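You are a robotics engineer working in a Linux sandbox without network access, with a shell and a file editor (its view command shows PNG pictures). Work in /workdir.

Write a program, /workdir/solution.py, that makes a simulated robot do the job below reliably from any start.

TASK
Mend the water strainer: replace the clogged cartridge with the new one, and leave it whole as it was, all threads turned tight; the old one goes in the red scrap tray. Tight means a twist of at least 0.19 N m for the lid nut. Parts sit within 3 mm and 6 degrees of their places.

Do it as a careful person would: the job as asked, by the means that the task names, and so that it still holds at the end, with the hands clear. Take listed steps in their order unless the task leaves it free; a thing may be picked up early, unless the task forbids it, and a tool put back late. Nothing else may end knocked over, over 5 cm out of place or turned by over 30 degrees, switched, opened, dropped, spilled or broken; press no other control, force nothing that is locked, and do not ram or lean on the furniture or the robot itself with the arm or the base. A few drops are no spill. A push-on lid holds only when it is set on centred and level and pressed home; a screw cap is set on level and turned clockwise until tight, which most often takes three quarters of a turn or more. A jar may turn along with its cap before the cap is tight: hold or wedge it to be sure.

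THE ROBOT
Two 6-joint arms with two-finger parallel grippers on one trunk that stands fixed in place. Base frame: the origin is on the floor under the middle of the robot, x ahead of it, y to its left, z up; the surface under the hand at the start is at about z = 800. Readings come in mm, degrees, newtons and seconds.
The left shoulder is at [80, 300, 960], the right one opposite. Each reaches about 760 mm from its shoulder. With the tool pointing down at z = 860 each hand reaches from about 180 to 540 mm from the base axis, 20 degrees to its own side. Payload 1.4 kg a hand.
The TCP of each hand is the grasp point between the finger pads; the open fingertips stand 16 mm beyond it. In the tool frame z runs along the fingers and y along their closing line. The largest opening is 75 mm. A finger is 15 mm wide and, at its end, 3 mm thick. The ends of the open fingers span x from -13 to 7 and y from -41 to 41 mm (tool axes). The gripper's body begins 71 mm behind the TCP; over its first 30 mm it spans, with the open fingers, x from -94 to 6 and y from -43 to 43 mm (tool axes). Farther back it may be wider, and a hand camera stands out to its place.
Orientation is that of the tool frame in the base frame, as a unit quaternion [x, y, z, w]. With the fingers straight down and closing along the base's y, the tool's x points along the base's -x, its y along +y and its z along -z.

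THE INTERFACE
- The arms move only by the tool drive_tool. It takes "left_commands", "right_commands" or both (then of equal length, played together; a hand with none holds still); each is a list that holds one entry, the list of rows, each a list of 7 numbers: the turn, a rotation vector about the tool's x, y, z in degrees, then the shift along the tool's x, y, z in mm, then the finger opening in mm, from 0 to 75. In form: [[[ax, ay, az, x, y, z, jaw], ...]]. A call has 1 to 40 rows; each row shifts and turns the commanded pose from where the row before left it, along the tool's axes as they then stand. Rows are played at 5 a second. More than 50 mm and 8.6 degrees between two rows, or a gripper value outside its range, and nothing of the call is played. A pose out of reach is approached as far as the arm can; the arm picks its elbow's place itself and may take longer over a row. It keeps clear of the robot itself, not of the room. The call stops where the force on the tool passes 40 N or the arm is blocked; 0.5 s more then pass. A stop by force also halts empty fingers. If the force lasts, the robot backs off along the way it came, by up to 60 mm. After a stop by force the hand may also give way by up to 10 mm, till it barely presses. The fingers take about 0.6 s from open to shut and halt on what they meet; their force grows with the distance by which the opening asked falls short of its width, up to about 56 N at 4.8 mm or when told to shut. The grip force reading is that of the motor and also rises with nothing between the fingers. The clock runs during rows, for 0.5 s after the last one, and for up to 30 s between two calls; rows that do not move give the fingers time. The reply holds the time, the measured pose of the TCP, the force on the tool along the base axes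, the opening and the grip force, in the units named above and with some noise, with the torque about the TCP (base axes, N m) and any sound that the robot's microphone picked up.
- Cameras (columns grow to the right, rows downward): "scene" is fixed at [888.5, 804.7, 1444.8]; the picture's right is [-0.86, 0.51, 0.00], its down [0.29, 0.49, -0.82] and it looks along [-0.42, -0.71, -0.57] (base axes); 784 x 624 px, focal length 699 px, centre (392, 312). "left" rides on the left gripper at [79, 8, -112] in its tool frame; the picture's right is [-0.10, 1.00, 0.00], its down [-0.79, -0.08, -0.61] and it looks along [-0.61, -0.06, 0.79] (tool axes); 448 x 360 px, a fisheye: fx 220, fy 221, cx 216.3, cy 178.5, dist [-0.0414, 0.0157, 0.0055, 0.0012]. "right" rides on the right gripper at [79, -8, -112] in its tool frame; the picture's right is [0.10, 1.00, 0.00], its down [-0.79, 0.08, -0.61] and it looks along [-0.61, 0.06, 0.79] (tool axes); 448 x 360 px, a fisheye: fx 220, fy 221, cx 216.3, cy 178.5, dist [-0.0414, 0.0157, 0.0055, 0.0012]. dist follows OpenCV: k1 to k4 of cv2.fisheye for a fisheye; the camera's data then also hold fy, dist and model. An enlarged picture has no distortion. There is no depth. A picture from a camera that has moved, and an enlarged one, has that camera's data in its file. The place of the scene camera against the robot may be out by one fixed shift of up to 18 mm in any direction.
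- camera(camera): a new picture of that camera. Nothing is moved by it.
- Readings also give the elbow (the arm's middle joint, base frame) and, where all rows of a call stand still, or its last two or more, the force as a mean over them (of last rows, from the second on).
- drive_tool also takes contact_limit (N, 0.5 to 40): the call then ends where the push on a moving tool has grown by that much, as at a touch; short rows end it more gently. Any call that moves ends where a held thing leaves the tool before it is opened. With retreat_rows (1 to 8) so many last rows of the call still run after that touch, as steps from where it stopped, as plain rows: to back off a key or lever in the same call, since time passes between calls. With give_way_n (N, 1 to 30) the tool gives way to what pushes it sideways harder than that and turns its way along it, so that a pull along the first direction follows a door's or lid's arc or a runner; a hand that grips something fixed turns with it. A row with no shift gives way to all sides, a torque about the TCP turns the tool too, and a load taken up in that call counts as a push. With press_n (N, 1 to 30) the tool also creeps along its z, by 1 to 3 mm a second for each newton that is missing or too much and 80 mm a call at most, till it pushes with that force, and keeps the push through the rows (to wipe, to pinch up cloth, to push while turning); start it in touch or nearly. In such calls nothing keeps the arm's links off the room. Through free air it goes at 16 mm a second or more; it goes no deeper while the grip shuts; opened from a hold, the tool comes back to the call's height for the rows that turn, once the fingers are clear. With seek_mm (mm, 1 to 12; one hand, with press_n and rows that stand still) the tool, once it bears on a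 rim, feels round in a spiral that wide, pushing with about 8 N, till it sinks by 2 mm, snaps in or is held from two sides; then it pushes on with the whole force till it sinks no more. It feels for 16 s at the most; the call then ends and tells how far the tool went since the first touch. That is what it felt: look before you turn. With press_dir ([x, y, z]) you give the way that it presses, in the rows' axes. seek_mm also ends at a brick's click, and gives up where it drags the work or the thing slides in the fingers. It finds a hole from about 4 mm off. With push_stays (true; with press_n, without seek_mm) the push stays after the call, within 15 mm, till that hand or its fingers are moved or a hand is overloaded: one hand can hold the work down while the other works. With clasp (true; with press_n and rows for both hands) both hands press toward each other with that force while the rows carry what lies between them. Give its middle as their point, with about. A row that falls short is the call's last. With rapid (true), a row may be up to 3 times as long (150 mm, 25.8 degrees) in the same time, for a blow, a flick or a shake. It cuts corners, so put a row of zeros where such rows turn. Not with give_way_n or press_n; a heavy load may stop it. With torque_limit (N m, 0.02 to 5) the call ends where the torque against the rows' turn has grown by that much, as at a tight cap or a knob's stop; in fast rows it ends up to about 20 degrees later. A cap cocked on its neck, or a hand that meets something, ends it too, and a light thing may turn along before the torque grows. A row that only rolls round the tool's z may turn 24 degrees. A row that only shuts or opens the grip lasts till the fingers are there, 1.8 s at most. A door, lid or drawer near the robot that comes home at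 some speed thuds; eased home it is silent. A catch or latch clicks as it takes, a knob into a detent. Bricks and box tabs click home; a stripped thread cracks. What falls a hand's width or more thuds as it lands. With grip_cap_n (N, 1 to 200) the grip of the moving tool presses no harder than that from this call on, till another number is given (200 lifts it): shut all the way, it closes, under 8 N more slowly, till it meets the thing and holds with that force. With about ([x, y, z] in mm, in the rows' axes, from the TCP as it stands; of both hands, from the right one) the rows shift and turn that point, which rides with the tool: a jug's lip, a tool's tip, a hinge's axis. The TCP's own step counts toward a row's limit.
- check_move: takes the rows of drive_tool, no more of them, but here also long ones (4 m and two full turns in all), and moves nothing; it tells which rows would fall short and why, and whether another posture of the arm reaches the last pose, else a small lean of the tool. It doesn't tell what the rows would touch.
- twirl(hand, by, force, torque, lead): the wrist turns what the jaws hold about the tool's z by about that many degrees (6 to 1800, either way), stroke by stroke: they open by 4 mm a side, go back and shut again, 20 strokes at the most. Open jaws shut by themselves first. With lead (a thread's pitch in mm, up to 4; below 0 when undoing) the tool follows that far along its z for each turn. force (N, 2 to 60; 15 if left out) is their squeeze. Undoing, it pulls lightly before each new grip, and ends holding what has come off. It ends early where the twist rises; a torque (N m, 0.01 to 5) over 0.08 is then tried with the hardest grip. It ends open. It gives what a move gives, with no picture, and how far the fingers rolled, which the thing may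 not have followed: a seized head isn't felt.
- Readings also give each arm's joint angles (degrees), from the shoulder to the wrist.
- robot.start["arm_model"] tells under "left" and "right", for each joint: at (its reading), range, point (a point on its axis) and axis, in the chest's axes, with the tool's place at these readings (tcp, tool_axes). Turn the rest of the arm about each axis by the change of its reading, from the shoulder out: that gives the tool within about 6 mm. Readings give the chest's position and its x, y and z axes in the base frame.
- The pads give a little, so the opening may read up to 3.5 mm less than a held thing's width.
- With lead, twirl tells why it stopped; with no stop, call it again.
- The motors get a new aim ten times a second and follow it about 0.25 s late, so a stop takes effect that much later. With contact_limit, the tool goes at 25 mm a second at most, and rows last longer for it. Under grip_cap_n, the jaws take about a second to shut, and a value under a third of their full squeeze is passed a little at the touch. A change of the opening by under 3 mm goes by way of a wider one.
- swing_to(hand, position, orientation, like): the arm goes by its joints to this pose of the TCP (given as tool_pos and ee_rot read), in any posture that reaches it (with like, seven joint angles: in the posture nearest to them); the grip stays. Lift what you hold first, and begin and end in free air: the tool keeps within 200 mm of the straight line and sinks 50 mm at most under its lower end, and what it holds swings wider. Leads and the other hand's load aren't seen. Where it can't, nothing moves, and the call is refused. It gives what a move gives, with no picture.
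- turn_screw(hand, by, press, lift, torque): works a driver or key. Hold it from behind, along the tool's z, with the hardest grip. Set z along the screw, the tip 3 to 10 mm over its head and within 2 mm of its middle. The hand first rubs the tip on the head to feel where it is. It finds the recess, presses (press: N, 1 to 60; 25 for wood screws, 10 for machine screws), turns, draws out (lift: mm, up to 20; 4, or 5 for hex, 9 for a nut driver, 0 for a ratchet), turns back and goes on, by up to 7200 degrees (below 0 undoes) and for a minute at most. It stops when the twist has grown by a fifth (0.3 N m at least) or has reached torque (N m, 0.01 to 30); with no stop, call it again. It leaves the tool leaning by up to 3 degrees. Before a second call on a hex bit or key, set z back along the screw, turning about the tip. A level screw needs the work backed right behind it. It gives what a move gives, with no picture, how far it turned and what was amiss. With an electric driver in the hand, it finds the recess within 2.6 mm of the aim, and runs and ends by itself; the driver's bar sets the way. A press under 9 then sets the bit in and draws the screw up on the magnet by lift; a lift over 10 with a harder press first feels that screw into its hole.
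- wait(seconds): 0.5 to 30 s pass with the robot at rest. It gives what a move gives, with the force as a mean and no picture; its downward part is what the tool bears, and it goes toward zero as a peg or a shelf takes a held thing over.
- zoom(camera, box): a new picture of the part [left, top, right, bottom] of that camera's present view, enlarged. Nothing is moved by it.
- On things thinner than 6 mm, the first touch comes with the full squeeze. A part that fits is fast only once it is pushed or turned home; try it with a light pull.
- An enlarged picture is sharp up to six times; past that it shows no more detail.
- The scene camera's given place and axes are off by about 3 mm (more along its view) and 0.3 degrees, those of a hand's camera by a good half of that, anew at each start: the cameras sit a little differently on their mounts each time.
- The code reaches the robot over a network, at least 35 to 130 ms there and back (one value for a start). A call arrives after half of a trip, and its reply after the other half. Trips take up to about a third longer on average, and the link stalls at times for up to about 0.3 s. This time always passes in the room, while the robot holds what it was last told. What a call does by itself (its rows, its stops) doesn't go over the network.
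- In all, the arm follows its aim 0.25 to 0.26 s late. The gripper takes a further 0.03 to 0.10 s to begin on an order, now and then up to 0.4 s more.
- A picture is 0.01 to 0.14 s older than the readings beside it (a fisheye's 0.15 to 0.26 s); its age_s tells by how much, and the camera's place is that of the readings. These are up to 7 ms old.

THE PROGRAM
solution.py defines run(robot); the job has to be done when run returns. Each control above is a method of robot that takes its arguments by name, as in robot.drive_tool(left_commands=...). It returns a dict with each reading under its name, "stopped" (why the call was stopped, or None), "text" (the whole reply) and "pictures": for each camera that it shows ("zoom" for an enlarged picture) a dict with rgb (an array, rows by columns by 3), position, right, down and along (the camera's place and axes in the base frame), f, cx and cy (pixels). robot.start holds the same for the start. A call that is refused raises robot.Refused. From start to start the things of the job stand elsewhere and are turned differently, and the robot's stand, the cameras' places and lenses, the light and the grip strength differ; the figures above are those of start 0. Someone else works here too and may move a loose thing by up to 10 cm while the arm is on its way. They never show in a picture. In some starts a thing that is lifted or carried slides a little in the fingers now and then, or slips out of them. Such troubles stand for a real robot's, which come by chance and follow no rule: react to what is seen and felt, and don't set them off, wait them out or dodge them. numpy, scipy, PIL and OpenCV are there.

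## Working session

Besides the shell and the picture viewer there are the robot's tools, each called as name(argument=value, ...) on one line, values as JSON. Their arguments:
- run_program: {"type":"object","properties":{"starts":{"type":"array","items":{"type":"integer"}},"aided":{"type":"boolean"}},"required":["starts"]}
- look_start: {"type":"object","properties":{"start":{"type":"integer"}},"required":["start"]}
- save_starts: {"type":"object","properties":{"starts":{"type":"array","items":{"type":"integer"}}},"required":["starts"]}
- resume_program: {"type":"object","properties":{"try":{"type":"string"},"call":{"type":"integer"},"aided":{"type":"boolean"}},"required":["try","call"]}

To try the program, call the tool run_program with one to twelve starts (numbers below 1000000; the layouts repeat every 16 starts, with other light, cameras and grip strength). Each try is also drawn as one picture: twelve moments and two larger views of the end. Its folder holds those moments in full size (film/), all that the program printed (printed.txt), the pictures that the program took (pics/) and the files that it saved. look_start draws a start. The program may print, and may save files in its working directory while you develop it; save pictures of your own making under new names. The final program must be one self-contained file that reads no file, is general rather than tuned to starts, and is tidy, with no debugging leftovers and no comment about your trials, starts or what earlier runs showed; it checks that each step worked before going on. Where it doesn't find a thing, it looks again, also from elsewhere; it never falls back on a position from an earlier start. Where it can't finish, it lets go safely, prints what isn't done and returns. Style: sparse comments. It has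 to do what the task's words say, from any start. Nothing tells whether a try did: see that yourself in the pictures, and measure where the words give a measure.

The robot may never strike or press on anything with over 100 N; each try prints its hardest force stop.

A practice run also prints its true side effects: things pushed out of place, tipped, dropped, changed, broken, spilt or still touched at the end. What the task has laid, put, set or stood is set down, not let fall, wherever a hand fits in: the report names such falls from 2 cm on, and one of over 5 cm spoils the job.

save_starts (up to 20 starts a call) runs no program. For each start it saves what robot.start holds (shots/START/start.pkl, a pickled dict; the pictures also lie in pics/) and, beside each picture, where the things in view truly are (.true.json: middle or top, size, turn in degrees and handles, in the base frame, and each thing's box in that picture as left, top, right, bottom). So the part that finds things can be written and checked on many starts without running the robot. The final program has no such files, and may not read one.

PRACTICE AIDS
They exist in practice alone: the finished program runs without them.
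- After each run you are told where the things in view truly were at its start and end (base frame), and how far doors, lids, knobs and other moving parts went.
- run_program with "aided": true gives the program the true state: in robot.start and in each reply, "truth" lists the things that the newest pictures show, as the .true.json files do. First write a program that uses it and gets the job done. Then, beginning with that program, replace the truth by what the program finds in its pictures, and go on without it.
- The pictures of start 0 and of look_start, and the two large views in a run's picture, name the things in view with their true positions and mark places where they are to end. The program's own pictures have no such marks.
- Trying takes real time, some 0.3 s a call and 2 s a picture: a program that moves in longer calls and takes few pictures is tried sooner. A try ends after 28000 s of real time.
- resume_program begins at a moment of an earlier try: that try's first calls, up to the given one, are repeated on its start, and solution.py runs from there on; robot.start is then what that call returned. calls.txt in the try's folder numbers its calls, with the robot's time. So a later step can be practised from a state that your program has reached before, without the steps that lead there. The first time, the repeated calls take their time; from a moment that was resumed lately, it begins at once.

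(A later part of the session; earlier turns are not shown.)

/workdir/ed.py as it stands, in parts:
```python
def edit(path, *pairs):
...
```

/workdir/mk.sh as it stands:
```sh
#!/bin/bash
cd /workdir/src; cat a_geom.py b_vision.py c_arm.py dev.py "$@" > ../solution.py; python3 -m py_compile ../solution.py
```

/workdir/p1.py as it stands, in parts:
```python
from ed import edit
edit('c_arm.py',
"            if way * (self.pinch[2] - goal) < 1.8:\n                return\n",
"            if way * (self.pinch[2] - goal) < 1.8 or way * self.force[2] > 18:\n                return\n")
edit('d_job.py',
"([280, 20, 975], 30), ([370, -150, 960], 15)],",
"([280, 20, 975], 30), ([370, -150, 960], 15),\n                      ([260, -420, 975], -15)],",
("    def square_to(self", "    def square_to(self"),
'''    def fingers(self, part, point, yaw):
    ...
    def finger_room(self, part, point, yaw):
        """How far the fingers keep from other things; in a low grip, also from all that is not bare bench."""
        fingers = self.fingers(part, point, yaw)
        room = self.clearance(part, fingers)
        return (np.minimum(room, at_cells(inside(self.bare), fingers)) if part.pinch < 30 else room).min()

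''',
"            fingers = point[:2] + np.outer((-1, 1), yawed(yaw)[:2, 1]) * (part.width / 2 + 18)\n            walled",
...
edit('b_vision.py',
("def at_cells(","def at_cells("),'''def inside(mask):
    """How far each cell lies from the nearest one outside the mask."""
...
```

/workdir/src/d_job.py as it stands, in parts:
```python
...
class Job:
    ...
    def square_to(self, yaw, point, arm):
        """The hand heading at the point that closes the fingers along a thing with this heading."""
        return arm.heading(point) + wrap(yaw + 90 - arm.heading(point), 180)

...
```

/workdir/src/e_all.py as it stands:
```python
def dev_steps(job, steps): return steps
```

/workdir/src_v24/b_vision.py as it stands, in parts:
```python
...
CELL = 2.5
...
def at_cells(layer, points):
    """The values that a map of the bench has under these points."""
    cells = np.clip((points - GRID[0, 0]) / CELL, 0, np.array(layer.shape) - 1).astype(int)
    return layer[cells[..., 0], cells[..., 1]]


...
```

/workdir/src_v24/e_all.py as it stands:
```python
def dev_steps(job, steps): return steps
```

```bash
cd /workdir; python3 - <<'E'
s=open('p1.py').read()
a=s.index("edit('c_arm.py'"); b=s.index("edit('d_job.py'")
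s=s[:a]+s[b:]
s=s.replace('("    def square_to(self", "    def square_to(self"),','"    def square_to(self",').replace("else room).min()\n\n'''","else room).min()\n\n    def square_to(self'''")
s=s.replace('("def at_cells(","def at_cells("),','"def at_cells(",').replace("* CELL\n\n\n''')","* CELL\n\n\ndef at_cells(''')")
exec(s)
E
grep -n "def fingers" -B3 -A16 src/d_job.py | head -40; grep -n "def inside" -B3 -A8 src/b_vision.py; grep -n "force\[2\]" src/*.py
cat > final.sh <<'E'
#!/bin/bash
# the program without development hooks
cd /workdir/src; cat a_geom.py b_vision.py c_arm.py d_job.py | grep -v '# DEV$' > ../solution.py; cd ..; python3 -m py_compile solution.py; python3 -m pyflakes solution.py 2>/dev/null; grep -nE '\b(log|shot|tr|note|Spy|NOW)\(' solution.py | grep -v np.log; wc solution.py
E
chmod +x final.sh; ./final.sh; sed -n 120,200p mock.py
```

```text
354-        """How far points on the bench lie from the other things; tall ones count as wider."""
355-        return np.min([distance_from(T, size, points) - .3 * max(0, size[2] - 16) for T, size in self.things(part)], 0)
356-
357:    def fingers(self, part, point, yaw):
358-        """Where the open fingers come down beside the part."""
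359-        return point[:2] + np.outer((-1, 1), yawed(yaw)[:2, 1]) * (part.width / 2 + 18)
360-
361-    def finger_room(self, part, point, yaw):
362-        """How far the fingers keep from other things; in a low grip, also from all that is not bare bench."""
363-        fingers = self.fingers(part, point, yaw)
364-        room = self.clearance(part, fingers)
365-        return (np.minimum(room, at_cells(inside(self.bare), fingers)) if part.pinch < 30 else room).min()
366-
367-    def square_to(self, yaw, point, arm):
368-        """The hand heading at the point that closes the fingers along a thing with this heading."""
369-        return arm.heading(point) + wrap(yaw + 90 - arm.heading(point), 180)
370-
371-    def lid_twist(self, arm):
372-        """The hand's heading against the lid's when the lid is gripped on the strainer."""
373-        return self.square_to(self.strainer.x[2], self.on_strainer(0, 0), arm) - self.strainer.x[2]
393-    return cv2.morphologyEx(edged & (cells & shown & ~bare_bench(view)), cv2.MORPH_OPEN, square[:4, :4]) > 0
394-
395-
396:def inside(mask):
397-    """How far each cell lies from the nearest one outside the mask."""
398-    return cv2.distanceTransform(mask.astype(np.uint8), cv2.DIST_L2, 5) * CELL
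399-
400-
401-def at_cells(layer, points):
402-    """The values that a map of the bench has under these points."""
403-    cells = np.clip((points - GRID[0, 0]) / CELL, 0, np.array(layer.shape) - 1).astype(int)
404-    return layer[cells[..., 0], cells[..., 1]]
src/c_arm.py:174:            if way * (self.pinch[2] - goal) < 1.8 or way * self.force[2] > 18:
src/d_job.py:409:            bearing = not level and arm.force[2] > 14
src/d_job.py:496:            for finger in self.fingers(part, part.T[:3, 3], yaw) if arm.force[2] > 8 else ():
 1739  9562 78022 solution.py
        c['rgb']=np.clip(im+rng.normal(0,1.5,im.shape),0,255).astype(np.uint8); s.t+=.1
        return {'t':s.t,'pictures':{'zoom' if box else side:c}}
    def camera(s,camera): return s.picture(camera)
    def zoom(s,camera,box):
        assert 0<=box[0]<box[2]<=448 and 0<=box[1]<box[3]<=360, box
        return s.picture(camera,box)
m=Mock(); S.run(m)
print(N,'t %.0f'%m.t,'calls',S.CALLS[0],'leaflet %.0f'%m.worst,m.thread,{k:np.round(carry(inv(m.B if k!='old' else m.tray),T[:3,3])).tolist() for k,T in m.parts.items()},'troubles',open('out.txt').read().count('TROUBLE'))
```

```bash
cd /workdir; ./mk.sh d_job.py e_all.py; (timeout 550 python3 mock.py 5 2>&1 | tail -5) & (SLIP=1 timeout 550 python3 mock.py 8 2>&1 | tail -12); wait; ./final.sh
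```

```text
A nut is down on the lid, tight at 0.37 N m.
A nut is down on the lid, tight at 0.37 N m.
The strainer is mended.
5 t 655 calls 412 leaflet 99 {-1: [np.float64(-1.0), np.float64(-28.424522181681397)], 1: [np.float64(1.0), np.float64(-28.430375733074328)]} {'lid': [0.0, 0.0, 42.0], 'old': [14.0, 1.0, 4.0], 'new': [0.0, 0.0, 8.0], 1: [56.0, 0.0, 50.0], -1: [-56.0, 0.0, 50.0]} troubles 0
MOVE new 141
SLIP old 179
A nut is down on the lid, tight at 0.37 N m.
SLIP 1 344
A nut is down on the lid, tight at 0.37 N m.
The strainer is mended.
8 t 675 calls 437 leaflet 99 {-1: [np.float64(-1.0), np.float64(-28.320878647724328)], 1: [np.float64(1.0), np.float64(-28.59286269989468)]} {'lid': [-0.0, 0.0, 42.0], 'old': [14.0, 14.0, 4.0], 'new': [-0.0, 0.0, 8.0], 1: [56.0, 0.0, 50.0], -1: [-56.0, 0.0, 50.0]} troubles 2
 1739  9562 78022 solution.py
```

run_program(starts=[100,101,102,103,104,105,106,107,108,109,110,111])

```text
start 100: the program ran to its end; ended at 713 s after 442 calls; force stops 0; side effects: none; picture: runs/026_start100/film.png
truly, at the start (base frame, mm): strainer body middle [462.0, -107.0, 830.0], turned -99.0 degrees; new cartridge middle [312.0, -47.0, 825.0], turned -160.0 degrees; strainer lid middle [462.0, -107.0, 854.0], turned -99.0 degrees; lid nut middle [470.0, -52.0, 858.0], turned -99.0 degrees; lid nut middle [453.0, -162.0, 858.0], turned -99.0 degrees; red scrap tray top [371.0, 102.0, 804.0], turned -97.0 degrees; strainer leaflet middle [361.0, 402.0, 933.0], turned -96.0 degrees; spares board middle [392.0, -352.0, 810.0], turned -89.0 degrees; scrap tray middle [371.0, 102.0, 815.0], turned -97.0 degrees; silver sample puck middle [570.0, 250.0, 812.0], turned -90.0 degrees; yellow sample pin middle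 [548.0, 157.0, 831.0], turned -90.0 degrees; white sample pin middle [540.0, 133.0, 831.0], turned -90.0 degrees; yellow sample pin middle [590.0, 243.0, 831.0], turned -90.0 degrees; tool head middle [555.0, -304.0, 825.0], turned 147.0 degrees; green sample pin middle [572.0, 157.0, 831.0], turned -90.0 degrees; red sample puck middle [560.0, 140.0, 812.0], turned -90.0 degrees
truly, at the end (base frame, mm): strainer body middle [461.0, -107.0, 830.0], turned -99.0 degrees; new cartridge middle [461.0, -107.0, 833.0], turned 165.0 degrees; strainer lid middle [461.0, -107.0, 854.0], turned -99.0 degrees; lid nut middle [470.0, -52.0, 858.0], turned -138.0 degrees; lid nut middle [453.0, -162.0, 858.0], turned -139.0 degrees; clogged cartridge middle [368.0, 89.0, 829.0], turned -98.0 degrees; red scrap tray top [371.0, 102.0, 804.0], turned -97.0 degrees; strainer leaflet middle [361.0, 402.0, 933.0], turned -96.0 degrees; spares board middle [392.0, -352.0, 810.0], turned -89.0 degrees; scrap tray middle [371.0, 102.0, 815.0], turned -97.0 degrees; tool head middle [555.0, -304.0, 825.0], turned 147.0 degrees; left shutter lamp middle [552.0, -523.0, 885.0], turned -90.0 degrees; x-ray lamp middle [513.0, -600.0, 885.0], turned -90.0 degrees; yellow sample pin middle [548.0, 157.0, 831.0], turned -90.0 degrees; silver sample puck middle [570.0, 250.0, 812.0], turned -90.0 degrees; white sample pin middle [540.0, 133.0, 831.0], turned -90.0 degrees
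truly, parts that move: table top drawer slides from 0 (shut) to 340 (open) mm: 0 at the start, 0 to 0 on the way, 0 at the end; right shutter button slides from 0 (shut) to 3 (open) mm: -0 at the start, -0 to -0 on the way, -0 at the end; left shutter button slides from 0 (shut) to 3 (open) mm: -0 at the start, -0 to -0 on the way, -0 at the end; scan button slides from 0 (shut) to 3 (open) mm: -0 at the start, -0 to -0 on the way, -0 at the end; voltage dial turns from 0 (shut) to 270 (open) degrees: 270 at the start, 270 to 270 on the way, 270 at the end; x-ray off button slides from 0 (shut) to 3 (open) mm: -0 at the start, -0 to -0 on the way, -0 at the end
A nut is down on the lid, tight at 0.34 N m.
A nut is down on the lid, tight at 0.40 N m.
The strainer is mended.

start 101: the program ran to its end; ended at 679 s after 403 calls; force stops 0; side effects: none; picture: runs/026_start101/film.png
truly, at the start (base frame, mm): strainer body middle [443.0, 91.0, 830.0], turned -103.0 degrees; new cartridge middle [317.0, 32.0, 825.0], turned 155.0 degrees; strainer lid middle [443.0, 91.0, 854.0], turned -103.0 degrees; lid nut middle [455.0, 145.0, 858.0], turned -103.0 degrees; lid nut middle [430.0, 36.0, 858.0], turned -103.0 degrees; red scrap tray top [406.0, 288.0, 804.0], turned -100.0 degrees; spares board middle [398.0, -171.0, 810.0], turned -85.0 degrees; x-ray lamp middle [514.0, -400.0, 885.0], turned -90.0 degrees; left shutter lamp middle [552.0, -323.0, 885.0], turned -90.0 degrees; right shutter lamp middle [499.0, -476.0, 885.0], turned -90.0 degrees; scrap tray middle [406.0, 288.0, 815.0], turned -100.0 degrees; tool head middle [555.0, -104.0, 825.0], turned 147.0 degrees; left mirror knob middle [640.0, -337.0, 1039.0], turned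 to 0.0 degrees (shut -150.0, open 150.0); small spot lamp middle [548.0, -615.0, 943.0], turned -90.0 degrees; white sample pin middle [540.0, 334.0, 831.0], turned -90.0 degrees; red sample pin middle [560.0, 319.0, 831.0], turned -90.0 degrees
truly, at the end (base frame, mm): strainer body middle [442.0, 91.0, 830.0], turned -103.0 degrees; new cartridge middle [442.0, 91.0, 833.0], turned 173.0 degrees; strainer lid middle [442.0, 91.0, 854.0], turned -103.0 degrees; lid nut middle [455.0, 145.0, 858.0], turned -114.0 degrees; lid nut middle [430.0, 36.0, 858.0], turned -138.0 degrees; clogged cartridge middle [402.0, 278.0, 829.0], turned -75.0 degrees; red scrap tray top [406.0, 288.0, 804.0], turned -100.0 degrees; scrap tray middle [406.0, 288.0, 815.0], turned -100.0 degrees; x-ray lamp middle [514.0, -400.0, 885.0], turned -90.0 degrees; spares board middle [398.0, -171.0, 810.0], turned -85.0 degrees; right shutter lamp middle [499.0, -476.0, 885.0], turned -90.0 degrees; left shutter lamp middle [552.0, -323.0, 885.0], turned -90.0 degrees; white sample pin middle [540.0, 334.0, 831.0], turned -90.0 degrees; strainer leaflet middle [371.0, 614.0, 933.0], turned -90.0 degrees; yellow sample pin middle [548.0, 357.0, 831.0], turned -90.0 degrees; red sample pin middle [560.0, 319.0, 831.0], turned -90.0 degrees
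truly, parts that move: left mirror knob turns from -150 (shut) to 150 (open) degrees: 0 at the start, 0 to 0 on the way, 0 at the end; scan button slides from 0 (shut) to 3 (open) mm: -0 at the start, -0 to -0 on the way, -0 at the end; right shutter button slides from 0 (shut) to 3 (open) mm: -0 at the start, -0 to -0 on the way, -0 at the end; left shutter button slides from 0 (shut) to 3 (open) mm: -0 at the start, -0 to -0 on the way, -0 at the end
A nut is down on the lid, tight at 0.36 N m.
A nut is down on the lid, tight at 0.35 N m.
The strainer is mended.

start 102: the program ran to its end; ended at 700 s after 442 calls; force stops 0; side effects: none; picture: runs/026_start102/film.png
truly, at the start (base frame, mm): strainer body middle [430.0, 13.0, 830.0], turned -109.0 degrees; new cartridge middle [527.0, -182.0, 825.0], turned 171.0 degrees; strainer lid middle [430.0, 13.0, 854.0], turned -109.0 degrees; lid nut middle [448.0, 65.0, 858.0], turned -109.0 degrees; lid nut middle [411.0, -40.0, 858.0], turned -109.0 degrees; red scrap tray top [415.0, 208.0, 804.0], turned -88.0 degrees; scrap tray middle [415.0, 208.0, 815.0], turned -88.0 degrees; spares board middle [403.0, -239.0, 810.0], turned -82.0 degrees; white sample pin middle [590.0, 233.0, 831.0], turned -90.0 degrees; yellow sample pin middle [598.0, 257.0, 831.0], turned -90.0 degrees; red sample pin middle [610.0, 219.0, 831.0], turned -90.0 degrees; strainer leaflet middle [410.0, 513.0, 933.0], turned -92.0 degrees; red sample puck middle [610.0, 240.0, 812.0], turned -90.0 degrees; green sample pin middle [622.0, 257.0, 831.0], turned -90.0 degrees; blue sample pin middle [630.0, 233.0, 831.0], turned -90.0 degrees; tool head middle [605.0, -204.0, 825.0], turned 147.0 degrees
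truly, at the end (base frame, mm): strainer body middle [430.0, 13.0, 830.0], turned -109.0 degrees; new cartridge middle [430.0, 12.0, 833.0], turned -162.0 degrees; strainer lid middle [429.0, 13.0, 854.0], turned -110.0 degrees; lid nut middle [448.0, 65.0, 858.0], turned 135.0 degrees; lid nut middle [411.0, -40.0, 858.0], turned -139.0 degrees; clogged cartridge middle [414.0, 196.0, 829.0], turned -80.0 degrees; red scrap tray top [415.0, 208.0, 804.0], turned -88.0 degrees; spares board middle [403.0, -239.0, 810.0], turned -82.0 degrees; scrap tray middle [415.0, 208.0, 815.0], turned -88.0 degrees; strainer leaflet middle [410.0, 513.0, 933.0], turned -92.0 degrees; x-ray lamp middle [563.0, -500.0, 885.0], turned -90.0 degrees; left shutter lamp middle [602.0, -423.0, 885.0], turned -90.0 degrees; white sample pin middle [590.0, 233.0, 831.0], turned -90.0 degrees; yellow sample pin middle [598.0, 257.0, 831.0], turned -90.0 degrees; right shutter lamp middle [549.0, -576.0, 885.0], turned -90.0 degrees; red sample pin middle [610.0, 219.0, 831.0], turned -90.0 degrees
truly, parts that move: right shutter button slides from 0 (shut) to 3 (open) mm: -0 at the start, -0 to -0 on the way, -0 at the end; scan button slides from 0 (shut) to 3 (open) mm: -0 at the start, -0 to -0 on the way, -0 at the end; left shutter button slides from 0 (shut) to 3 (open) mm: -0 at the start, -0 to -0 on the way, -0 at the end; voltage dial turns from 0 (shut) to 270 (open) degrees: 270 at the start, 270 to 270 on the way, 270 at the end
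A nut is down on the lid, tight at 0.39 N m.
A nut is down on the lid, tight at 0.36 N m.
The strainer is mended.

start 103: the program ran to its end; ended at 737 s after 469 calls; force stops 0; side effects: none; picture: runs/026_start103/film.png
truly, at the start (base frame, mm): strainer body middle [432.0, 11.0, 830.0], turned -70.0 degrees; new cartridge middle [456.0, -204.0, 831.0], turned -73.0 degrees; strainer lid middle [432.0, 11.0, 854.0], turned -70.0 degrees; lid nut middle [413.0, 64.0, 858.0], turned -70.0 degrees; lid nut middle [451.0, -41.0, 858.0], turned -70.0 degrees; red scrap tray top [409.0, 205.0, 804.0], turned -92.0 degrees; scrap tray middle [409.0, 205.0, 815.0], turned -92.0 degrees; spares board middle [430.0, -274.0, 810.0], turned -73.0 degrees; white sample pin middle [590.0, 234.0, 831.0], turned -90.0 degrees; yellow sample pin middle [598.0, 257.0, 831.0], turned -90.0 degrees; red sample pin middle [610.0, 219.0, 831.0], turned -90.0 degrees; left shutter lamp middle [602.0, -423.0, 885.0], turned -90.0 degrees; red sample puck middle [610.0, 240.0, 812.0], turned -90.0 degrees; tool head middle [605.0, -204.0, 825.0], turned 147.0 degrees; x-ray lamp middle [564.0, -500.0, 885.0], turned -90.0 degrees; green sample pin middle [620.0, 329.0, 831.0], turned -90.0 degrees
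truly, at the end (base frame, mm): strainer body middle [432.0, 11.0, 830.0], turned -70.0 degrees; new cartridge middle [432.0, 11.0, 833.0], turned -46.0 degrees; strainer lid middle [432.0, 11.0, 854.0], turned -70.0 degrees; lid nut middle [413.0, 64.0, 858.0], turned -114.0 degrees; lid nut middle [451.0, -41.0, 858.0], turned 174.0 degrees; clogged cartridge middle [403.0, 194.0, 829.0], turned -39.0 degrees; red scrap tray top [409.0, 205.0, 804.0], turned -92.0 degrees; spares board middle [430.0, -274.0, 810.0], turned -73.0 degrees; scrap tray middle [409.0, 205.0, 815.0], turned -92.0 degrees; strainer leaflet middle [418.0, 500.0, 933.0], turned -91.0 degrees; x-ray lamp middle [564.0, -500.0, 885.0], turned -90.0 degrees; left shutter lamp middle [602.0, -423.0, 885.0], turned -90.0 degrees; right shutter lamp middle [549.0, -576.0, 885.0], turned -90.0 degrees; tool head middle [605.0, -204.0, 825.0], turned 147.0 degrees; white sample pin middle [590.0, 234.0, 831.0], turned -90.0 degrees; yellow sample pin middle [598.0, 257.0, 831.0], turned -90.0 degrees
truly, parts that move: right shutter button slides from 0 (shut) to 3 (open) mm: -0 at the start, -0 to -0 on the way, -0 at the end; left shutter button slides from 0 (shut) to 3 (open) mm: -0 at the start, -0 to -0 on the way, -0 at the end; scan button slides from 0 (shut) to 3 (open) mm: -0 at the start, -0 to -0 on the way, -0 at the end; x-ray off button slides from 0 (shut) to 3 (open) mm: -0 at the start, -0 to -0 on the way, -0 at the end; cold stream switch turns from 0 (shut) to 90 (open) degrees: 90 at the start, 90 to 90 on the way, 90 at the end; voltage dial turns from 0 (shut) to 270 (open) degrees: 270 at the start, 270 to 270 on the way, 270 at the end; left mirror knob turns from -150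 (shut) to 150 (open) degrees: 0 at the start, 0 to 0 on the way, 0 at the end
A nut is down on the lid, tight at 0.38 N m.
A nut is down on the lid, tight at 0.37 N m.
The strainer is mended.

start 104: the program ran to its end; ended at 680 s after 420 calls; force stops 0; side effects: none; picture: runs/026_start104/film.png
truly, at the start (base frame, mm): strainer body middle [435.0, 1.0, 830.0], turned -74.0 degrees; new cartridge middle [296.0, 61.0, 825.0], turned 32.0 degrees; strainer lid middle [435.0, 1.0, 854.0], turned -74.0 degrees; lid nut middle [419.0, 54.0, 858.0], turned -74.0 degrees; lid nut middle [450.0, -53.0, 858.0], turned -74.0 degrees; red scrap tray top [344.0, 181.0, 804.0], turned -89.0 degrees; spares board middle [355.0, -254.0, 810.0], turned -81.0 degrees; left shutter lamp middle [552.0, -423.0, 885.0], turned -90.0 degrees; tool head middle [555.0, -204.0, 825.0], turned 147.0 degrees; x-ray lamp middle [514.0, -500.0, 885.0], turned -90.0 degrees; scrap tray middle [344.0, 181.0, 815.0], turned -89.0 degrees; right shutter lamp middle [499.0, -576.0, 885.0], turned -90.0 degrees; left mirror knob middle [640.0, -437.0, 1039.0], turned to 0.0 degrees (shut -150.0, open 150.0); scan button middle [688.0, -100.0, 863.0], slid to -0.0 (shut 0.0, open 3.0); white sample pin middle [540.0, 234.0, 831.0], turned -90.0 degrees; red sample pin middle [560.0, 219.0, 831.0], turned -90.0 degrees
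truly, at the end (base frame, mm): strainer body middle [435.0, 1.0, 830.0], turned -74.0 degrees; new cartridge middle [435.0, 1.0, 833.0], turned 54.0 degrees; strainer lid middle [434.0, 1.0, 854.0], turned -74.0 degrees; lid nut middle [419.0, 54.0, 858.0], turned -124.0 degrees; lid nut middle [450.0, -53.0, 858.0], turned -141.0 degrees; clogged cartridge middle [343.0, 171.0, 829.0], turned -48.0 degrees; red scrap tray top [344.0, 181.0, 804.0], turned -89.0 degrees; spares board middle [355.0, -254.0, 810.0], turned -81.0 degrees; scrap tray middle [344.0, 181.0, 815.0], turned -89.0 degrees; strainer leaflet middle [376.0, 496.0, 933.0], turned -88.0 degrees; x-ray lamp middle [514.0, -500.0, 885.0], turned -90.0 degrees; left shutter lamp middle [552.0, -423.0, 885.0], turned -90.0 degrees; right shutter lamp middle [499.0, -576.0, 885.0], turned -90.0 degrees; white sample pin middle [540.0, 234.0, 831.0], turned -90.0 degrees; yellow sample pin middle [548.0, 257.0, 831.0], turned -90.0 degrees; red sample pin middle [560.0, 219.0, 831.0], turned -90.0 degrees
truly, parts that move: left mirror knob turns from -150 (shut) to 150 (open) degrees: 0 at the start, 0 to 0 on the way, 0 at the end; scan button slides from 0 (shut) to 3 (open) mm: -0 at the start, -0 to -0 on the way, -0 at the end; right shutter button slides from 0 (shut) to 3 (open) mm: -0 at the start, -0 to -0 on the way, -0 at the end; left shutter button slides from 0 (shut) to 3 (open) mm: -0 at the start, -0 to -0 on the way, -0 at the end; voltage dial turns from 0 (shut) to 270 (open) degrees: 270 at the start, 270 to 270 on the way, 270 at the end; x-ray off button slides from 0 (shut) to 3 (open) mm: -0 at the start, -0 to -0 on the way, -0 at the end
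A nut is down on the lid, tight at 0.34 N m.
A nut is down on the lid, tight at 0.35 N m.
The strainer is mended.

start 105: the program ran to its end; ended at 474 s after 326 calls; force stops 0; side effects: none; picture: runs/026_start105/film.png
truly, at the start (base frame, mm): strainer body middle [361.0, 25.0, 830.0], turned -29.0 degrees; new cartridge middle [479.0, -139.0, 825.0], turned 15.0 degrees; strainer lid middle [361.0, 25.0, 854.0], turned -29.0 degrees; lid nut middle [312.0, 52.0, 858.0], turned -29.0 degrees; lid nut middle [410.0, -2.0, 858.0], turned -29.0 degrees; red scrap tray top [411.0, 198.0, 804.0], turned -88.0 degrees; spares board middle [328.0, -168.0, 810.0], turned -90.0 degrees; scrap tray middle [411.0, 198.0, 815.0], turned -88.0 degrees; tool head middle [555.0, -204.0, 825.0], turned 147.0 degrees; white sample pin middle [540.0, 233.0, 831.0], turned -90.0 degrees; red sample pin middle [560.0, 219.0, 831.0], turned -90.0 degrees; yellow sample pin middle [548.0, 257.0, 831.0], turned -90.0 degrees; red sample puck middle [560.0, 240.0, 812.0], turned -90.0 degrees; blue sample pin middle [580.0, 233.0, 831.0], turned -90.0 degrees; green sample pin middle [572.0, 257.0, 831.0], turned -90.0 degrees; strainer leaflet middle [358.0, 495.0, 933.0], turned -88.0 degrees
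truly, at the end (base frame, mm): strainer body middle [361.0, 25.0, 830.0], turned -29.0 degrees; new cartridge middle [479.0, -139.0, 825.0], turned 15.0 degrees; strainer lid middle [232.0, -403.0, 812.0], turned -113.0 degrees; lid nut middle [447.0, -290.0, 808.0], turned -101.0 degrees; lid nut middle [299.0, -31.0, 808.0], turned -35.0 degrees; clogged cartridge middle [361.0, 25.0, 833.0], turned -29.0 degrees; red scrap tray top [411.0, 198.0, 804.0], turned -88.0 degrees; strainer leaflet middle [358.0, 495.0, 933.0], turned -88.0 degrees; spares board middle [328.0, -168.0, 810.0], turned -90.0 degrees; scrap tray middle [411.0, 198.0, 815.0], turned -88.0 degrees; x-ray lamp middle [513.0, -500.0, 885.0], turned -90.0 degrees; left shutter lamp middle [552.0, -423.0, 885.0], turned -90.0 degrees; right shutter lamp middle [499.0, -576.0, 885.0], turned -90.0 degrees; white sample pin middle [540.0, 233.0, 831.0], turned -90.0 degrees; yellow sample pin middle [548.0, 257.0, 831.0], turned -90.0 degrees; red sample pin middle [560.0, 219.0, 831.0], turned -90.0 degrees
truly, parts that move: right shutter button slides from 0 (shut) to 3 (open) mm: -0 at the start, -0 to -0 on the way, -0 at the end; left shutter button slides from 0 (shut) to 3 (open) mm: -0 at the start, -0 to -0 on the way, -0 at the end; scan button slides from 0 (shut) to 3 (open) mm: -0 at the start, -0 to -0 on the way, -0 at the end; left mirror knob turns from -150 (shut) to 150 (open) degrees: 0 at the start, 0 to 0 on the way, 0 at the end
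Stopped: there is no room on the bench for the lid. Not done: take off the lid, scrap the old cartridge, fit the new cartridge, put the lid back, screw on the second nut, screw on the first nut.
While clearing away: there is no room on the bench for the lid
While clearing away: there is no room on the bench for the lid

start 106: the program ran to its end; ended at 688 s after 404 calls; force stops 0; side effects: none; picture: runs/026_start106/film.png
truly, at the start (base frame, mm): strainer body middle [460.0, 116.0, 830.0], turned -103.0 degrees; new cartridge middle [478.0, -31.0, 825.0], turned -51.0 degrees; strainer lid middle [460.0, 116.0, 854.0], turned -103.0 degrees; lid nut middle [472.0, 171.0, 858.0], turned -103.0 degrees; lid nut middle [447.0, 62.0, 858.0], turned -103.0 degrees; red scrap tray top [389.0, 300.0, 804.0], turned -93.0 degrees; x-ray lamp middle [514.0, -400.0, 885.0], turned -90.0 degrees; left shutter lamp middle [552.0, -323.0, 885.0], turned -90.0 degrees; spares board middle [409.0, -156.0, 810.0], turned -89.0 degrees; right shutter lamp middle [499.0, -476.0, 885.0], turned -90.0 degrees; scrap tray middle [389.0, 300.0, 815.0], turned -93.0 degrees; left mirror knob middle [640.0, -337.0, 1039.0], turned to 0.0 degrees (shut -150.0, open 150.0); tool head middle [555.0, -104.0, 825.0], turned 147.0 degrees; white sample pin middle [540.0, 334.0, 831.0], turned -90.0 degrees; yellow sample pin middle [548.0, 357.0, 831.0], turned -90.0 degrees; red sample pin middle [560.0, 319.0, 831.0], turned -90.0 degrees
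truly, at the end (base frame, mm): strainer body middle [459.0, 116.0, 830.0], turned -103.0 degrees; new cartridge middle [460.0, 116.0, 833.0], turned -37.0 degrees; strainer lid middle [459.0, 116.0, 854.0], turned -103.0 degrees; lid nut middle [472.0, 171.0, 858.0], turned -95.0 degrees; lid nut middle [446.0, 62.0, 858.0], turned -145.0 degrees; clogged cartridge middle [383.0, 290.0, 829.0], turned -78.0 degrees; red scrap tray top [389.0, 300.0, 804.0], turned -93.0 degrees; scrap tray middle [389.0, 300.0, 815.0], turned -93.0 degrees; x-ray lamp middle [514.0, -400.0, 885.0], turned -90.0 degrees; right shutter lamp middle [499.0, -476.0, 885.0], turned -90.0 degrees; spares board middle [409.0, -156.0, 810.0], turned -89.0 degrees; left shutter lamp middle [552.0, -323.0, 885.0], turned -90.0 degrees; white sample pin middle [540.0, 334.0, 831.0], turned -90.0 degrees; strainer leaflet middle [363.0, 619.0, 933.0], turned -87.0 degrees; yellow sample pin middle [548.0, 357.0, 831.0], turned -90.0 degrees; red sample pin middle [560.0, 319.0, 831.0], turned -90.0 degrees
truly, parts that move: left mirror knob turns from -150 (shut) to 150 (open) degrees: 0 at the start, 0 to 0 on the way, 0 at the end; scan button slides from 0 (shut) to 3 (open) mm: -0 at the start, -0 to -0 on the way, -0 at the end; right shutter button slides from 0 (shut) to 3 (open) mm: -0 at the start, -0 to -0 on the way, -0 at the end; left shutter button slides from 0 (shut) to 3 (open) mm: -0 at the start, -0 to -0 on the way, -0 at the end; x-ray off button slides from 0 (shut) to 3 (open) mm: -0 at the start, -0 to -0 on the way, -0 at the end; voltage dial turns from 0 (shut) to 270 (open) degrees: 270 at the start, 270 to 270 on the way, 270 at the end
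A nut is down on the lid, tight at 0.35 N m.
A nut is down on the lid, tight at 0.39 N m.
The strainer is mended.

start 107: the program ran to its end; ended at 781 s after 506 calls; force stops 0; side effects: none; picture: runs/026_start107/film.png
truly, at the start (base frame, mm): strainer body middle [402.0, 49.0, 830.0], turned -47.0 degrees; new cartridge middle [529.0, 4.0, 825.0], turned -101.0 degrees; strainer lid middle [402.0, 49.0, 854.0], turned -47.0 degrees; lid nut middle [364.0, 90.0, 858.0], turned -47.0 degrees; lid nut middle [441.0, 8.0, 858.0], turned -47.0 degrees; red scrap tray top [392.0, 242.0, 804.0], turned -106.0 degrees; spares board middle [395.0, -216.0, 810.0], turned -94.0 degrees; left shutter lamp middle [602.0, -373.0, 885.0], turned -90.0 degrees; x-ray lamp middle [564.0, -450.0, 885.0], turned -90.0 degrees; scrap tray middle [392.0, 242.0, 815.0], turned -106.0 degrees; right shutter lamp middle [549.0, -526.0, 885.0], turned -90.0 degrees; tool head middle [605.0, -154.0, 825.0], turned 147.0 degrees; left mirror knob middle [690.0, -387.0, 1039.0], turned to 0.0 degrees (shut -150.0, open 150.0); white sample pin middle [590.0, 284.0, 831.0], turned -90.0 degrees; strainer leaflet middle [394.0, 547.0, 933.0], turned -92.0 degrees; yellow sample pin middle [598.0, 307.0, 831.0], turned -90.0 degrees
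truly, at the end (base frame, mm): strainer body middle [402.0, 49.0, 830.0], turned -47.0 degrees; new cartridge middle [403.0, 49.0, 833.0], turned -88.0 degrees; strainer lid middle [402.0, 50.0, 854.0], turned -47.0 degrees; lid nut middle [364.0, 90.0, 858.0], turned -134.0 degrees; lid nut middle [440.0, 8.0, 858.0], turned -100.0 degrees; clogged cartridge middle [392.0, 228.0, 829.0], turned -18.0 degrees; red scrap tray top [392.0, 242.0, 804.0], turned -106.0 degrees; scrap tray middle [392.0, 242.0, 815.0], turned -106.0 degrees; spares board middle [395.0, -216.0, 810.0], turned -94.0 degrees; strainer leaflet middle [394.0, 547.0, 933.0], turned -92.0 degrees; x-ray lamp middle [564.0, -450.0, 885.0], turned -90.0 degrees; left shutter lamp middle [602.0, -373.0, 885.0], turned -90.0 degrees; right shutter lamp middle [549.0, -526.0, 885.0], turned -90.0 degrees; white sample pin middle [590.0, 284.0, 831.0], turned -90.0 degrees; yellow sample pin middle [598.0, 307.0, 831.0], turned -90.0 degrees; red sample pin middle [610.0, 269.0, 831.0], turned -90.0 degrees
truly, parts that move: left mirror knob turns from -150 (shut) to 150 (open) degrees: 0 at the start, 0 to 0 on the way, 0 at the end; right shutter button slides from 0 (shut) to 3 (open) mm: -0 at the start, -0 to -0 on the way, -0 at the end; scan button slides from 0 (shut) to 3 (open) mm: -0 at the start, -0 to -0 on the way, -0 at the end; left shutter button slides from 0 (shut) to 3 (open) mm: -0 at the start, -0 to -0 on the way, -0 at the end; voltage dial turns from 0 (shut) to 270 (open) degrees: 270 at the start, 270 to 270 on the way, 270 at the end; cold stream switch turns from 0 (shut) to 90 (open) degrees: 90 at the start, 90 to 90 on the way, 90 at the end
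A nut is down on the lid, tight at 0.35 N m.
A nut is down on the lid, tight at 0.40 N m.
The strainer is mended.

start 108: the program ran to its end; ended at 792 s after 527 calls; force stops 0; side effects: none; picture: runs/026_start108/film.png
truly, at the start (base frame, mm): strainer body middle [470.0, 17.0, 830.0], turned -124.0 degrees; new cartridge middle [477.0, -264.0, 825.0], turned -174.0 degrees; strainer lid middle [470.0, 17.0, 854.0], turned -124.0 degrees; lid nut middle [501.0, 63.0, 858.0], turned -124.0 degrees; lid nut middle [438.0, -29.0, 858.0], turned -124.0 degrees; red scrap tray top [399.0, 200.0, 804.0], turned -95.0 degrees; spares board middle [334.0, -199.0, 810.0], turned -92.0 degrees; scrap tray middle [399.0, 200.0, 815.0], turned -95.0 degrees; left shutter lamp middle [552.0, -423.0, 885.0], turned -90.0 degrees; x-ray lamp middle [514.0, -500.0, 885.0], turned -90.0 degrees; tool head middle [555.0, -204.0, 825.0], turned 147.0 degrees; right shutter lamp middle [499.0, -576.0, 885.0], turned -90.0 degrees; left mirror knob middle [640.0, -437.0, 1039.0], turned to 0.0 degrees (shut -150.0, open 150.0); white sample pin middle [540.0, 234.0, 831.0], turned -90.0 degrees; red sample pin middle [560.0, 219.0, 831.0], turned -90.0 degrees; yellow sample pin middle [548.0, 257.0, 831.0], turned -90.0 degrees
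truly, at the end (base frame, mm): strainer body middle [470.0, 17.0, 830.0], turned -124.0 degrees; new cartridge middle [469.0, 17.0, 833.0], turned -140.0 degrees; strainer lid middle [469.0, 17.0, 854.0], turned -124.0 degrees; lid nut middle [501.0, 63.0, 858.0], turned -164.0 degrees; lid nut middle [438.0, -29.0, 858.0], turned -162.0 degrees; clogged cartridge middle [398.0, 192.0, 829.0], turned -96.0 degrees; red scrap tray top [399.0, 200.0, 804.0], turned -95.0 degrees; spares board middle [334.0, -199.0, 810.0], turned -92.0 degrees; strainer leaflet middle [351.0, 498.0, 933.0], turned -94.0 degrees; scrap tray middle [399.0, 200.0, 815.0], turned -95.0 degrees; left shutter lamp middle [552.0, -423.0, 885.0], turned -90.0 degrees; x-ray lamp middle [514.0, -500.0, 885.0], turned -90.0 degrees; right shutter lamp middle [499.0, -576.0, 885.0], turned -90.0 degrees; white sample pin middle [540.0, 234.0, 831.0], turned -90.0 degrees; yellow sample pin middle [548.0, 257.0, 831.0], turned -90.0 degrees; tool head middle [555.0, -204.0, 825.0], turned 147.0 degrees
truly, parts that move: left mirror knob turns from -150 (shut) to 150 (open) degrees: 0 at the start, 0 to 0 on the way, 0 at the end; right shutter button slides from 0 (shut) to 3 (open) mm: -0 at the start, -0 to -0 on the way, -0 at the end; left shutter button slides from 0 (shut) to 3 (open) mm: -0 at the start, -0 to -0 on the way, -0 at the end; scan button slides from 0 (shut) to 3 (open) mm: -0 at the start, -0 to -0 on the way, -0 at the end; x-ray off button slides from 0 (shut) to 3 (open) mm: -0 at the start, -0 to -0 on the way, -0 at the end
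A nut is down on the lid, tight at 0.37 N m.
A nut is down on the lid, tight at 0.35 N m.
The strainer is mended.

start 109: the program ran to its end; ended at 701 s after 442 calls; force stops 0; side effects: none; picture: runs/026_start109/film.png
truly, at the start (base frame, mm): strainer body middle [472.0, 77.0, 830.0], turned -120.0 degrees; new cartridge middle [392.0, -111.0, 831.0], turned -97.0 degrees; strainer lid middle [472.0, 77.0, 854.0], turned -120.0 degrees; lid nut middle [500.0, 126.0, 858.0], turned -120.0 degrees; lid nut middle [444.0, 29.0, 858.0], turned -120.0 degrees; red scrap tray top [369.0, 265.0, 804.0], turned -104.0 degrees; spares board middle [340.0, -165.0, 810.0], turned -97.0 degrees; left shutter lamp middle [552.0, -373.0, 885.0], turned -90.0 degrees; x-ray lamp middle [514.0, -450.0, 885.0], turned -90.0 degrees; right shutter lamp middle [499.0, -526.0, 885.0], turned -90.0 degrees; tool head middle [555.0, -154.0, 825.0], turned 147.0 degrees; scrap tray middle [369.0, 265.0, 815.0], turned -104.0 degrees; left mirror knob middle [640.0, -387.0, 1039.0], turned to 0.0 degrees (shut -150.0, open 150.0); white sample pin middle [540.0, 284.0, 831.0], turned -90.0 degrees; red sample pin middle [560.0, 269.0, 831.0], turned -90.0 degrees; yellow sample pin middle [548.0, 307.0, 831.0], turned -90.0 degrees
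truly, at the end (base frame, mm): strainer body middle [472.0, 77.0, 830.0], turned -120.0 degrees; new cartridge middle [472.0, 77.0, 833.0], turned -75.0 degrees; strainer lid middle [471.0, 78.0, 854.0], turned -120.0 degrees; lid nut middle [500.0, 126.0, 858.0], turned -126.0 degrees; lid nut middle [444.0, 29.0, 858.0], turned -156.0 degrees; clogged cartridge middle [364.0, 255.0, 829.0], turned -95.0 degrees; red scrap tray top [369.0, 265.0, 804.0], turned -104.0 degrees; scrap tray middle [369.0, 265.0, 815.0], turned -104.0 degrees; spares board middle [340.0, -165.0, 810.0], turned -97.0 degrees; x-ray lamp middle [514.0, -450.0, 885.0], turned -90.0 degrees; left shutter lamp middle [552.0, -373.0, 885.0], turned -90.0 degrees; strainer leaflet middle [344.0, 570.0, 933.0], turned -91.0 degrees; right shutter lamp middle [499.0, -526.0, 885.0], turned -90.0 degrees; white sample pin middle [540.0, 284.0, 831.0], turned -90.0 degrees; yellow sample pin middle [548.0, 307.0, 831.0], turned -90.0 degrees; red sample pin middle [560.0, 269.0, 831.0], turned -90.0 degrees
truly, parts that move: left mirror knob turns from -150 (shut) to 150 (open) degrees: 0 at the start, 0 to 0 on the way, 0 at the end; right shutter button slides from 0 (shut) to 3 (open) mm: -0 at the start, -0 to -0 on the way, -0 at the end; scan button slides from 0 (shut) to 3 (open) mm: -0 at the start, -0 to -0 on the way, -0 at the end; left shutter button slides from 0 (shut) to 3 (open) mm: -0 at the start, -0 to -0 on the way, -0 at the end; x-ray off button slides from 0 (shut) to 3 (open) mm: -0 at the start, -0 to -0 on the way, -0 at the end; voltage dial turns from 0 (shut) to 270 (open) degrees: 270 at the start, 270 to 270 on the way, 270 at the end
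A nut is down on the lid, tight at 0.36 N m.
A nut is down on the lid, tight at 0.38 N m.
The strainer is mended.

start 110: the program ran to its end; ended at 723 s after 466 calls; force stops 0; side effects: none; picture: runs/026_start110/film.png
truly, at the start (base frame, mm): strainer body middle [375.0, 6.0, 830.0], turned -107.0 degrees; new cartridge middle [464.0, 20.0, 825.0], turned 3.0 degrees; strainer lid middle [375.0, 6.0, 854.0], turned -107.0 degrees; lid nut middle [392.0, 60.0, 858.0], turned -107.0 degrees; lid nut middle [359.0, -47.0, 858.0], turned -107.0 degrees; red scrap tray top [341.0, 218.0, 804.0], turned -91.0 degrees; spares board middle [383.0, -274.0, 810.0], turned -103.0 degrees; left shutter lamp middle [552.0, -423.0, 885.0], turned -90.0 degrees; tool head middle [555.0, -204.0, 825.0], turned 147.0 degrees; x-ray lamp middle [514.0, -500.0, 885.0], turned -90.0 degrees; scrap tray middle [341.0, 218.0, 815.0], turned -91.0 degrees; right shutter lamp middle [499.0, -576.0, 885.0], turned -90.0 degrees; left mirror knob middle [640.0, -437.0, 1039.0], turned to 0.0 degrees (shut -150.0, open 150.0); scan button middle [688.0, -100.0, 863.0], slid to -0.0 (shut 0.0, open 3.0); white sample pin middle [540.0, 234.0, 831.0], turned -90.0 degrees; red sample pin middle [560.0, 219.0, 831.0], turned -90.0 degrees
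truly, at the end (base frame, mm): strainer body middle [375.0, 6.0, 830.0], turned -107.0 degrees; new cartridge middle [375.0, 7.0, 833.0], turned -5.0 degrees; strainer lid middle [375.0, 6.0, 854.0], turned -107.0 degrees; lid nut middle [392.0, 60.0, 858.0], turned -147.0 degrees; lid nut middle [359.0, -47.0, 858.0], turned 166.0 degrees; clogged cartridge middle [333.0, 209.0, 829.0], turned -72.0 degrees; red scrap tray top [341.0, 218.0, 804.0], turned -91.0 degrees; spares board middle [383.0, -274.0, 810.0], turned -103.0 degrees; scrap tray middle [341.0, 218.0, 815.0], turned -91.0 degrees; strainer leaflet middle [371.0, 513.0, 933.0], turned -91.0 degrees; left shutter lamp middle [552.0, -423.0, 885.0], turned -90.0 degrees; x-ray lamp middle [514.0, -500.0, 885.0], turned -90.0 degrees; right shutter lamp middle [499.0, -576.0, 885.0], turned -90.0 degrees; white sample pin middle [540.0, 234.0, 831.0], turned -90.0 degrees; yellow sample pin middle [548.0, 257.0, 831.0], turned -90.0 degrees; tool head middle [555.0, -204.0, 825.0], turned 147.0 degrees
truly, parts that move: left mirror knob turns from -150 (shut) to 150 (open) degrees: 0 at the start, 0 to 0 on the way, 0 at the end; scan button slides from 0 (shut) to 3 (open) mm: -0 at the start, -0 to -0 on the way, -0 at the end; right shutter button slides from 0 (shut) to 3 (open) mm: -0 at the start, -0 to -0 on the way, -0 at the end; left shutter button slides from 0 (shut) to 3 (open) mm: -0 at the start, -0 to -0 on the way, -0 at the end; voltage dial turns from 0 (shut) to 270 (open) degrees: 270 at the start, 270 to 270 on the way, 270 at the end; cold stream switch turns from 0 (shut) to 90 (open) degrees: 90 at the start, 90 to 90 on the way, 90 at the end
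A nut is down on the lid, tight at 0.36 N m.
A nut is down on the lid, tight at 0.34 N m.
The strainer is mended.

start 111: the program ran to its end; ended at 662 s after 407 calls; force stops 0; side effects: none; picture: runs/026_start111/film.png
truly, at the start (base frame, mm): strainer body middle [394.0, 101.0, 830.0], turned -65.0 degrees; new cartridge middle [525.0, 29.0, 825.0], turned 172.0 degrees; strainer lid middle [394.0, 101.0, 854.0], turned -65.0 degrees; lid nut middle [371.0, 151.0, 858.0], turned -65.0 degrees; lid nut middle [418.0, 50.0, 858.0], turned -65.0 degrees; red scrap tray top [496.0, 285.0, 804.0], turned -95.0 degrees; spares board middle [423.0, -145.0, 810.0], turned -71.0 degrees; x-ray lamp middle [564.0, -400.0, 885.0], turned -90.0 degrees; left shutter lamp middle [602.0, -323.0, 885.0], turned -90.0 degrees; right shutter lamp middle [549.0, -476.0, 885.0], turned -90.0 degrees; scrap tray middle [496.0, 285.0, 815.0], turned -95.0 degrees; tool head middle [605.0, -104.0, 825.0], turned 147.0 degrees; left mirror knob middle [690.0, -337.0, 1039.0], turned to 0.0 degrees (shut -150.0, open 150.0); white sample pin middle [590.0, 334.0, 831.0], turned -90.0 degrees; small spot lamp middle [598.0, -615.0, 943.0], turned -90.0 degrees; red sample pin middle [610.0, 319.0, 831.0], turned -90.0 degrees
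truly, at the end (base frame, mm): strainer body middle [394.0, 101.0, 830.0], turned -65.0 degrees; new cartridge middle [395.0, 101.0, 833.0], turned 171.0 degrees; strainer lid middle [394.0, 101.0, 854.0], turned -65.0 degrees; lid nut middle [371.0, 151.0, 858.0], turned -103.0 degrees; lid nut middle [418.0, 50.0, 858.0], turned -165.0 degrees; clogged cartridge middle [496.0, 275.0, 829.0], turned -35.0 degrees; red scrap tray top [496.0, 285.0, 804.0], turned -95.0 degrees; spares board middle [423.0, -145.0, 810.0], turned -71.0 degrees; scrap tray middle [496.0, 285.0, 815.0], turned -95.0 degrees; x-ray lamp middle [564.0, -400.0, 885.0], turned -90.0 degrees; strainer leaflet middle [420.0, 594.0, 933.0], turned -89.0 degrees; left shutter lamp middle [602.0, -323.0, 885.0], turned -90.0 degrees; white sample pin middle [590.0, 334.0, 831.0], turned -90.0 degrees; yellow sample pin middle [598.0, 357.0, 831.0], turned -90.0 degrees; red sample pin middle [610.0, 319.0, 831.0], turned -90.0 degrees; red sample puck middle [610.0, 340.0, 812.0], turned -90.0 degrees
truly, parts that move: left mirror knob turns from -150 (shut) to 150 (open) degrees: 0 at the start, 0 to 0 on the way, 0 at the end; right shutter button slides from 0 (shut) to 3 (open) mm: -0 at the start, -0 to -0 on the way, -0 at the end; scan button slides from 0 (shut) to 3 (open) mm: -0 at the start, -0 to -0 on the way, -0 at the end; left shutter button slides from 0 (shut) to 3 (open) mm: -0 at the start, -0 to -0 on the way, -0 at the end; voltage dial turns from 0 (shut) to 270 (open) degrees: 270 at the start, 270 to 270 on the way, 270 at the end; cold stream switch turns from 0 (shut) to 90 (open) degrees: 90 at the start, 90 to 90 on the way, 90 at the end
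A nut is down on the lid, tight at 0.36 N m.
A nut is down on the lid, tight at 0.35 N m.
The strainer is mended.
```

View /workdir/runs/026_start105/film.png

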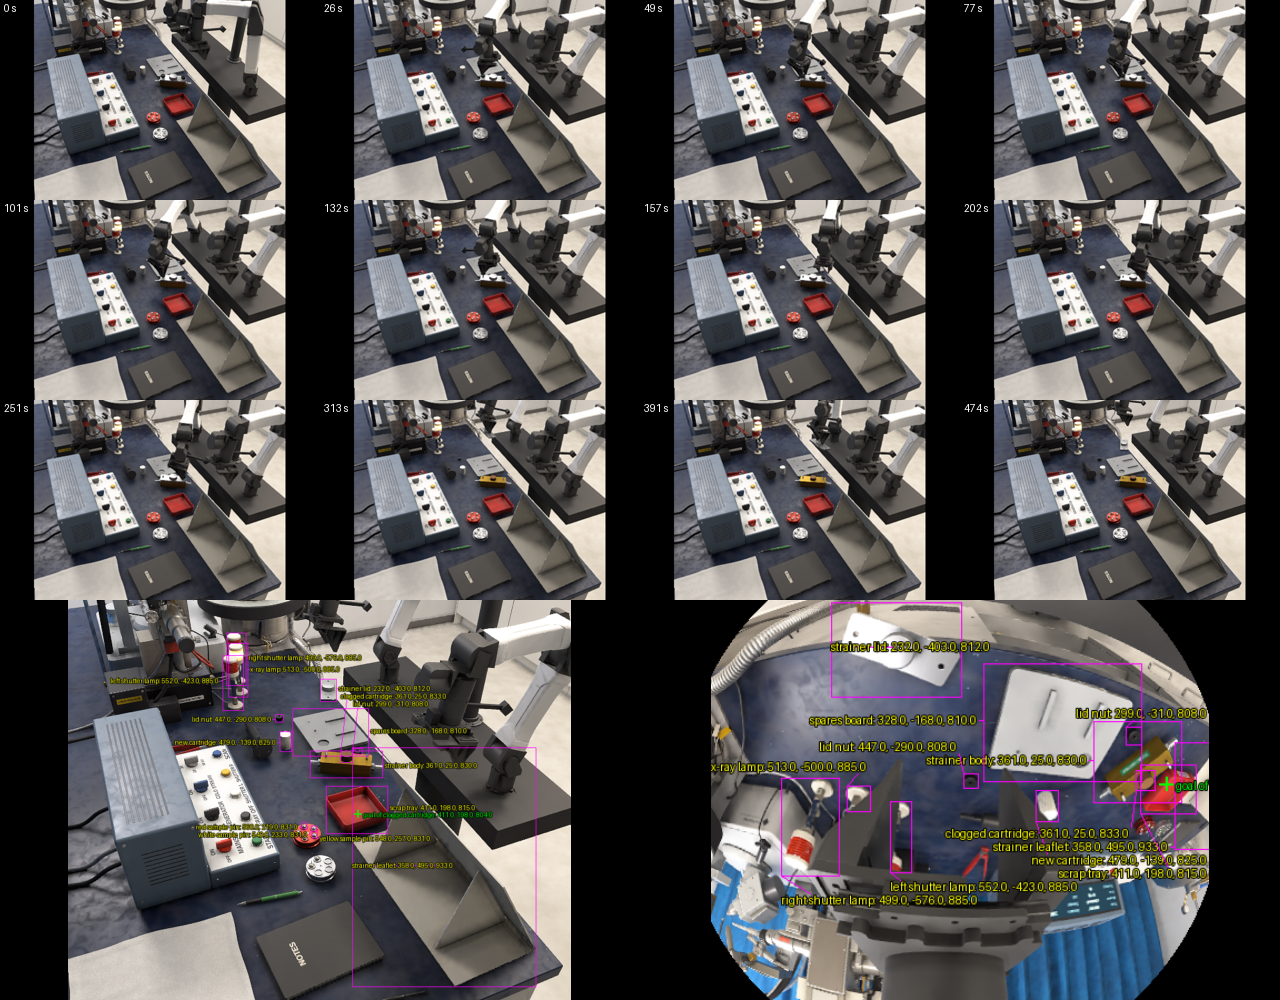

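```bash
cd /workdir; cp -r src src_v26; ls runs/026_start105 runs/026_start105/pics | head -30; ls runs/026_start105/pics | wc -l; head -c 900 runs/026_start105/calls.txt
```

```text
runs/026_start105:
calls.txt
film
film.png
pics
printed.txt
solution.py

runs/026_start105/pics:
000_left.json
000_left.png
000_right.json
000_right.png
000_scene.json
000_scene.png
005_right.json
005_right.png
006_zoom.json
006_zoom.png
008_zoom.json
008_zoom.png
009_right.json
009_right.png
012_zoom.json
012_zoom.png
013_right.json
013_right.png
014_zoom.json
014_zoom.png
015_zoom.json
332
1 2.4 s drive_tool
2 4.4 s drive_tool
3 7.2 s drive_tool
4 7.2 s camera
5 7.3 s zoom
6 10.8 s drive_tool
7 10.8 s zoom
8 11.1 s camera
9 13.9 s drive_tool
10 14.0 s zoom
11 14.3 s camera
12 14.4 s zoom
13 14.7 s zoom
14 17.1 s drive_tool
15 17.2 s zoom
16 17.5 s camera
17 20.7 s drive_tool
18 20.8 s zoom
19 21.1 s camera
20 23.5 s drive_tool
21 23.6 s zoom
22 26.4 s drive_tool
23 26.4 s zoom
24 29.2 s drive_tool
25 29.3 s zoom
26 32.1 s drive_tool
27 32.2 s zoom
28 34.4 s drive_tool
29 34.4 s zoom
30 36.2 s drive_tool
31 36.2 s zoom
32 37.3 s drive_tool
33 43.3 s drive_tool
34 44.1 s drive_tool
35 47.9 s drive_tool
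36 48.0 s zoom
37 49.4 s drive_tool
38 51.0 s drive_tool
39 52.8 s drive_tool
40 52.9 s zoom
41 54.0 s drive_tool
42 59.7 s drive_tool
43 60.7 s drive_tool
44 64.5 s drive_tool
45 64.6 s zoom
46 65.7 s drive_tool
47 71.5 s drive_tool
48 72.8 s drive_tool
49 76.5 s drive_tool
5
```

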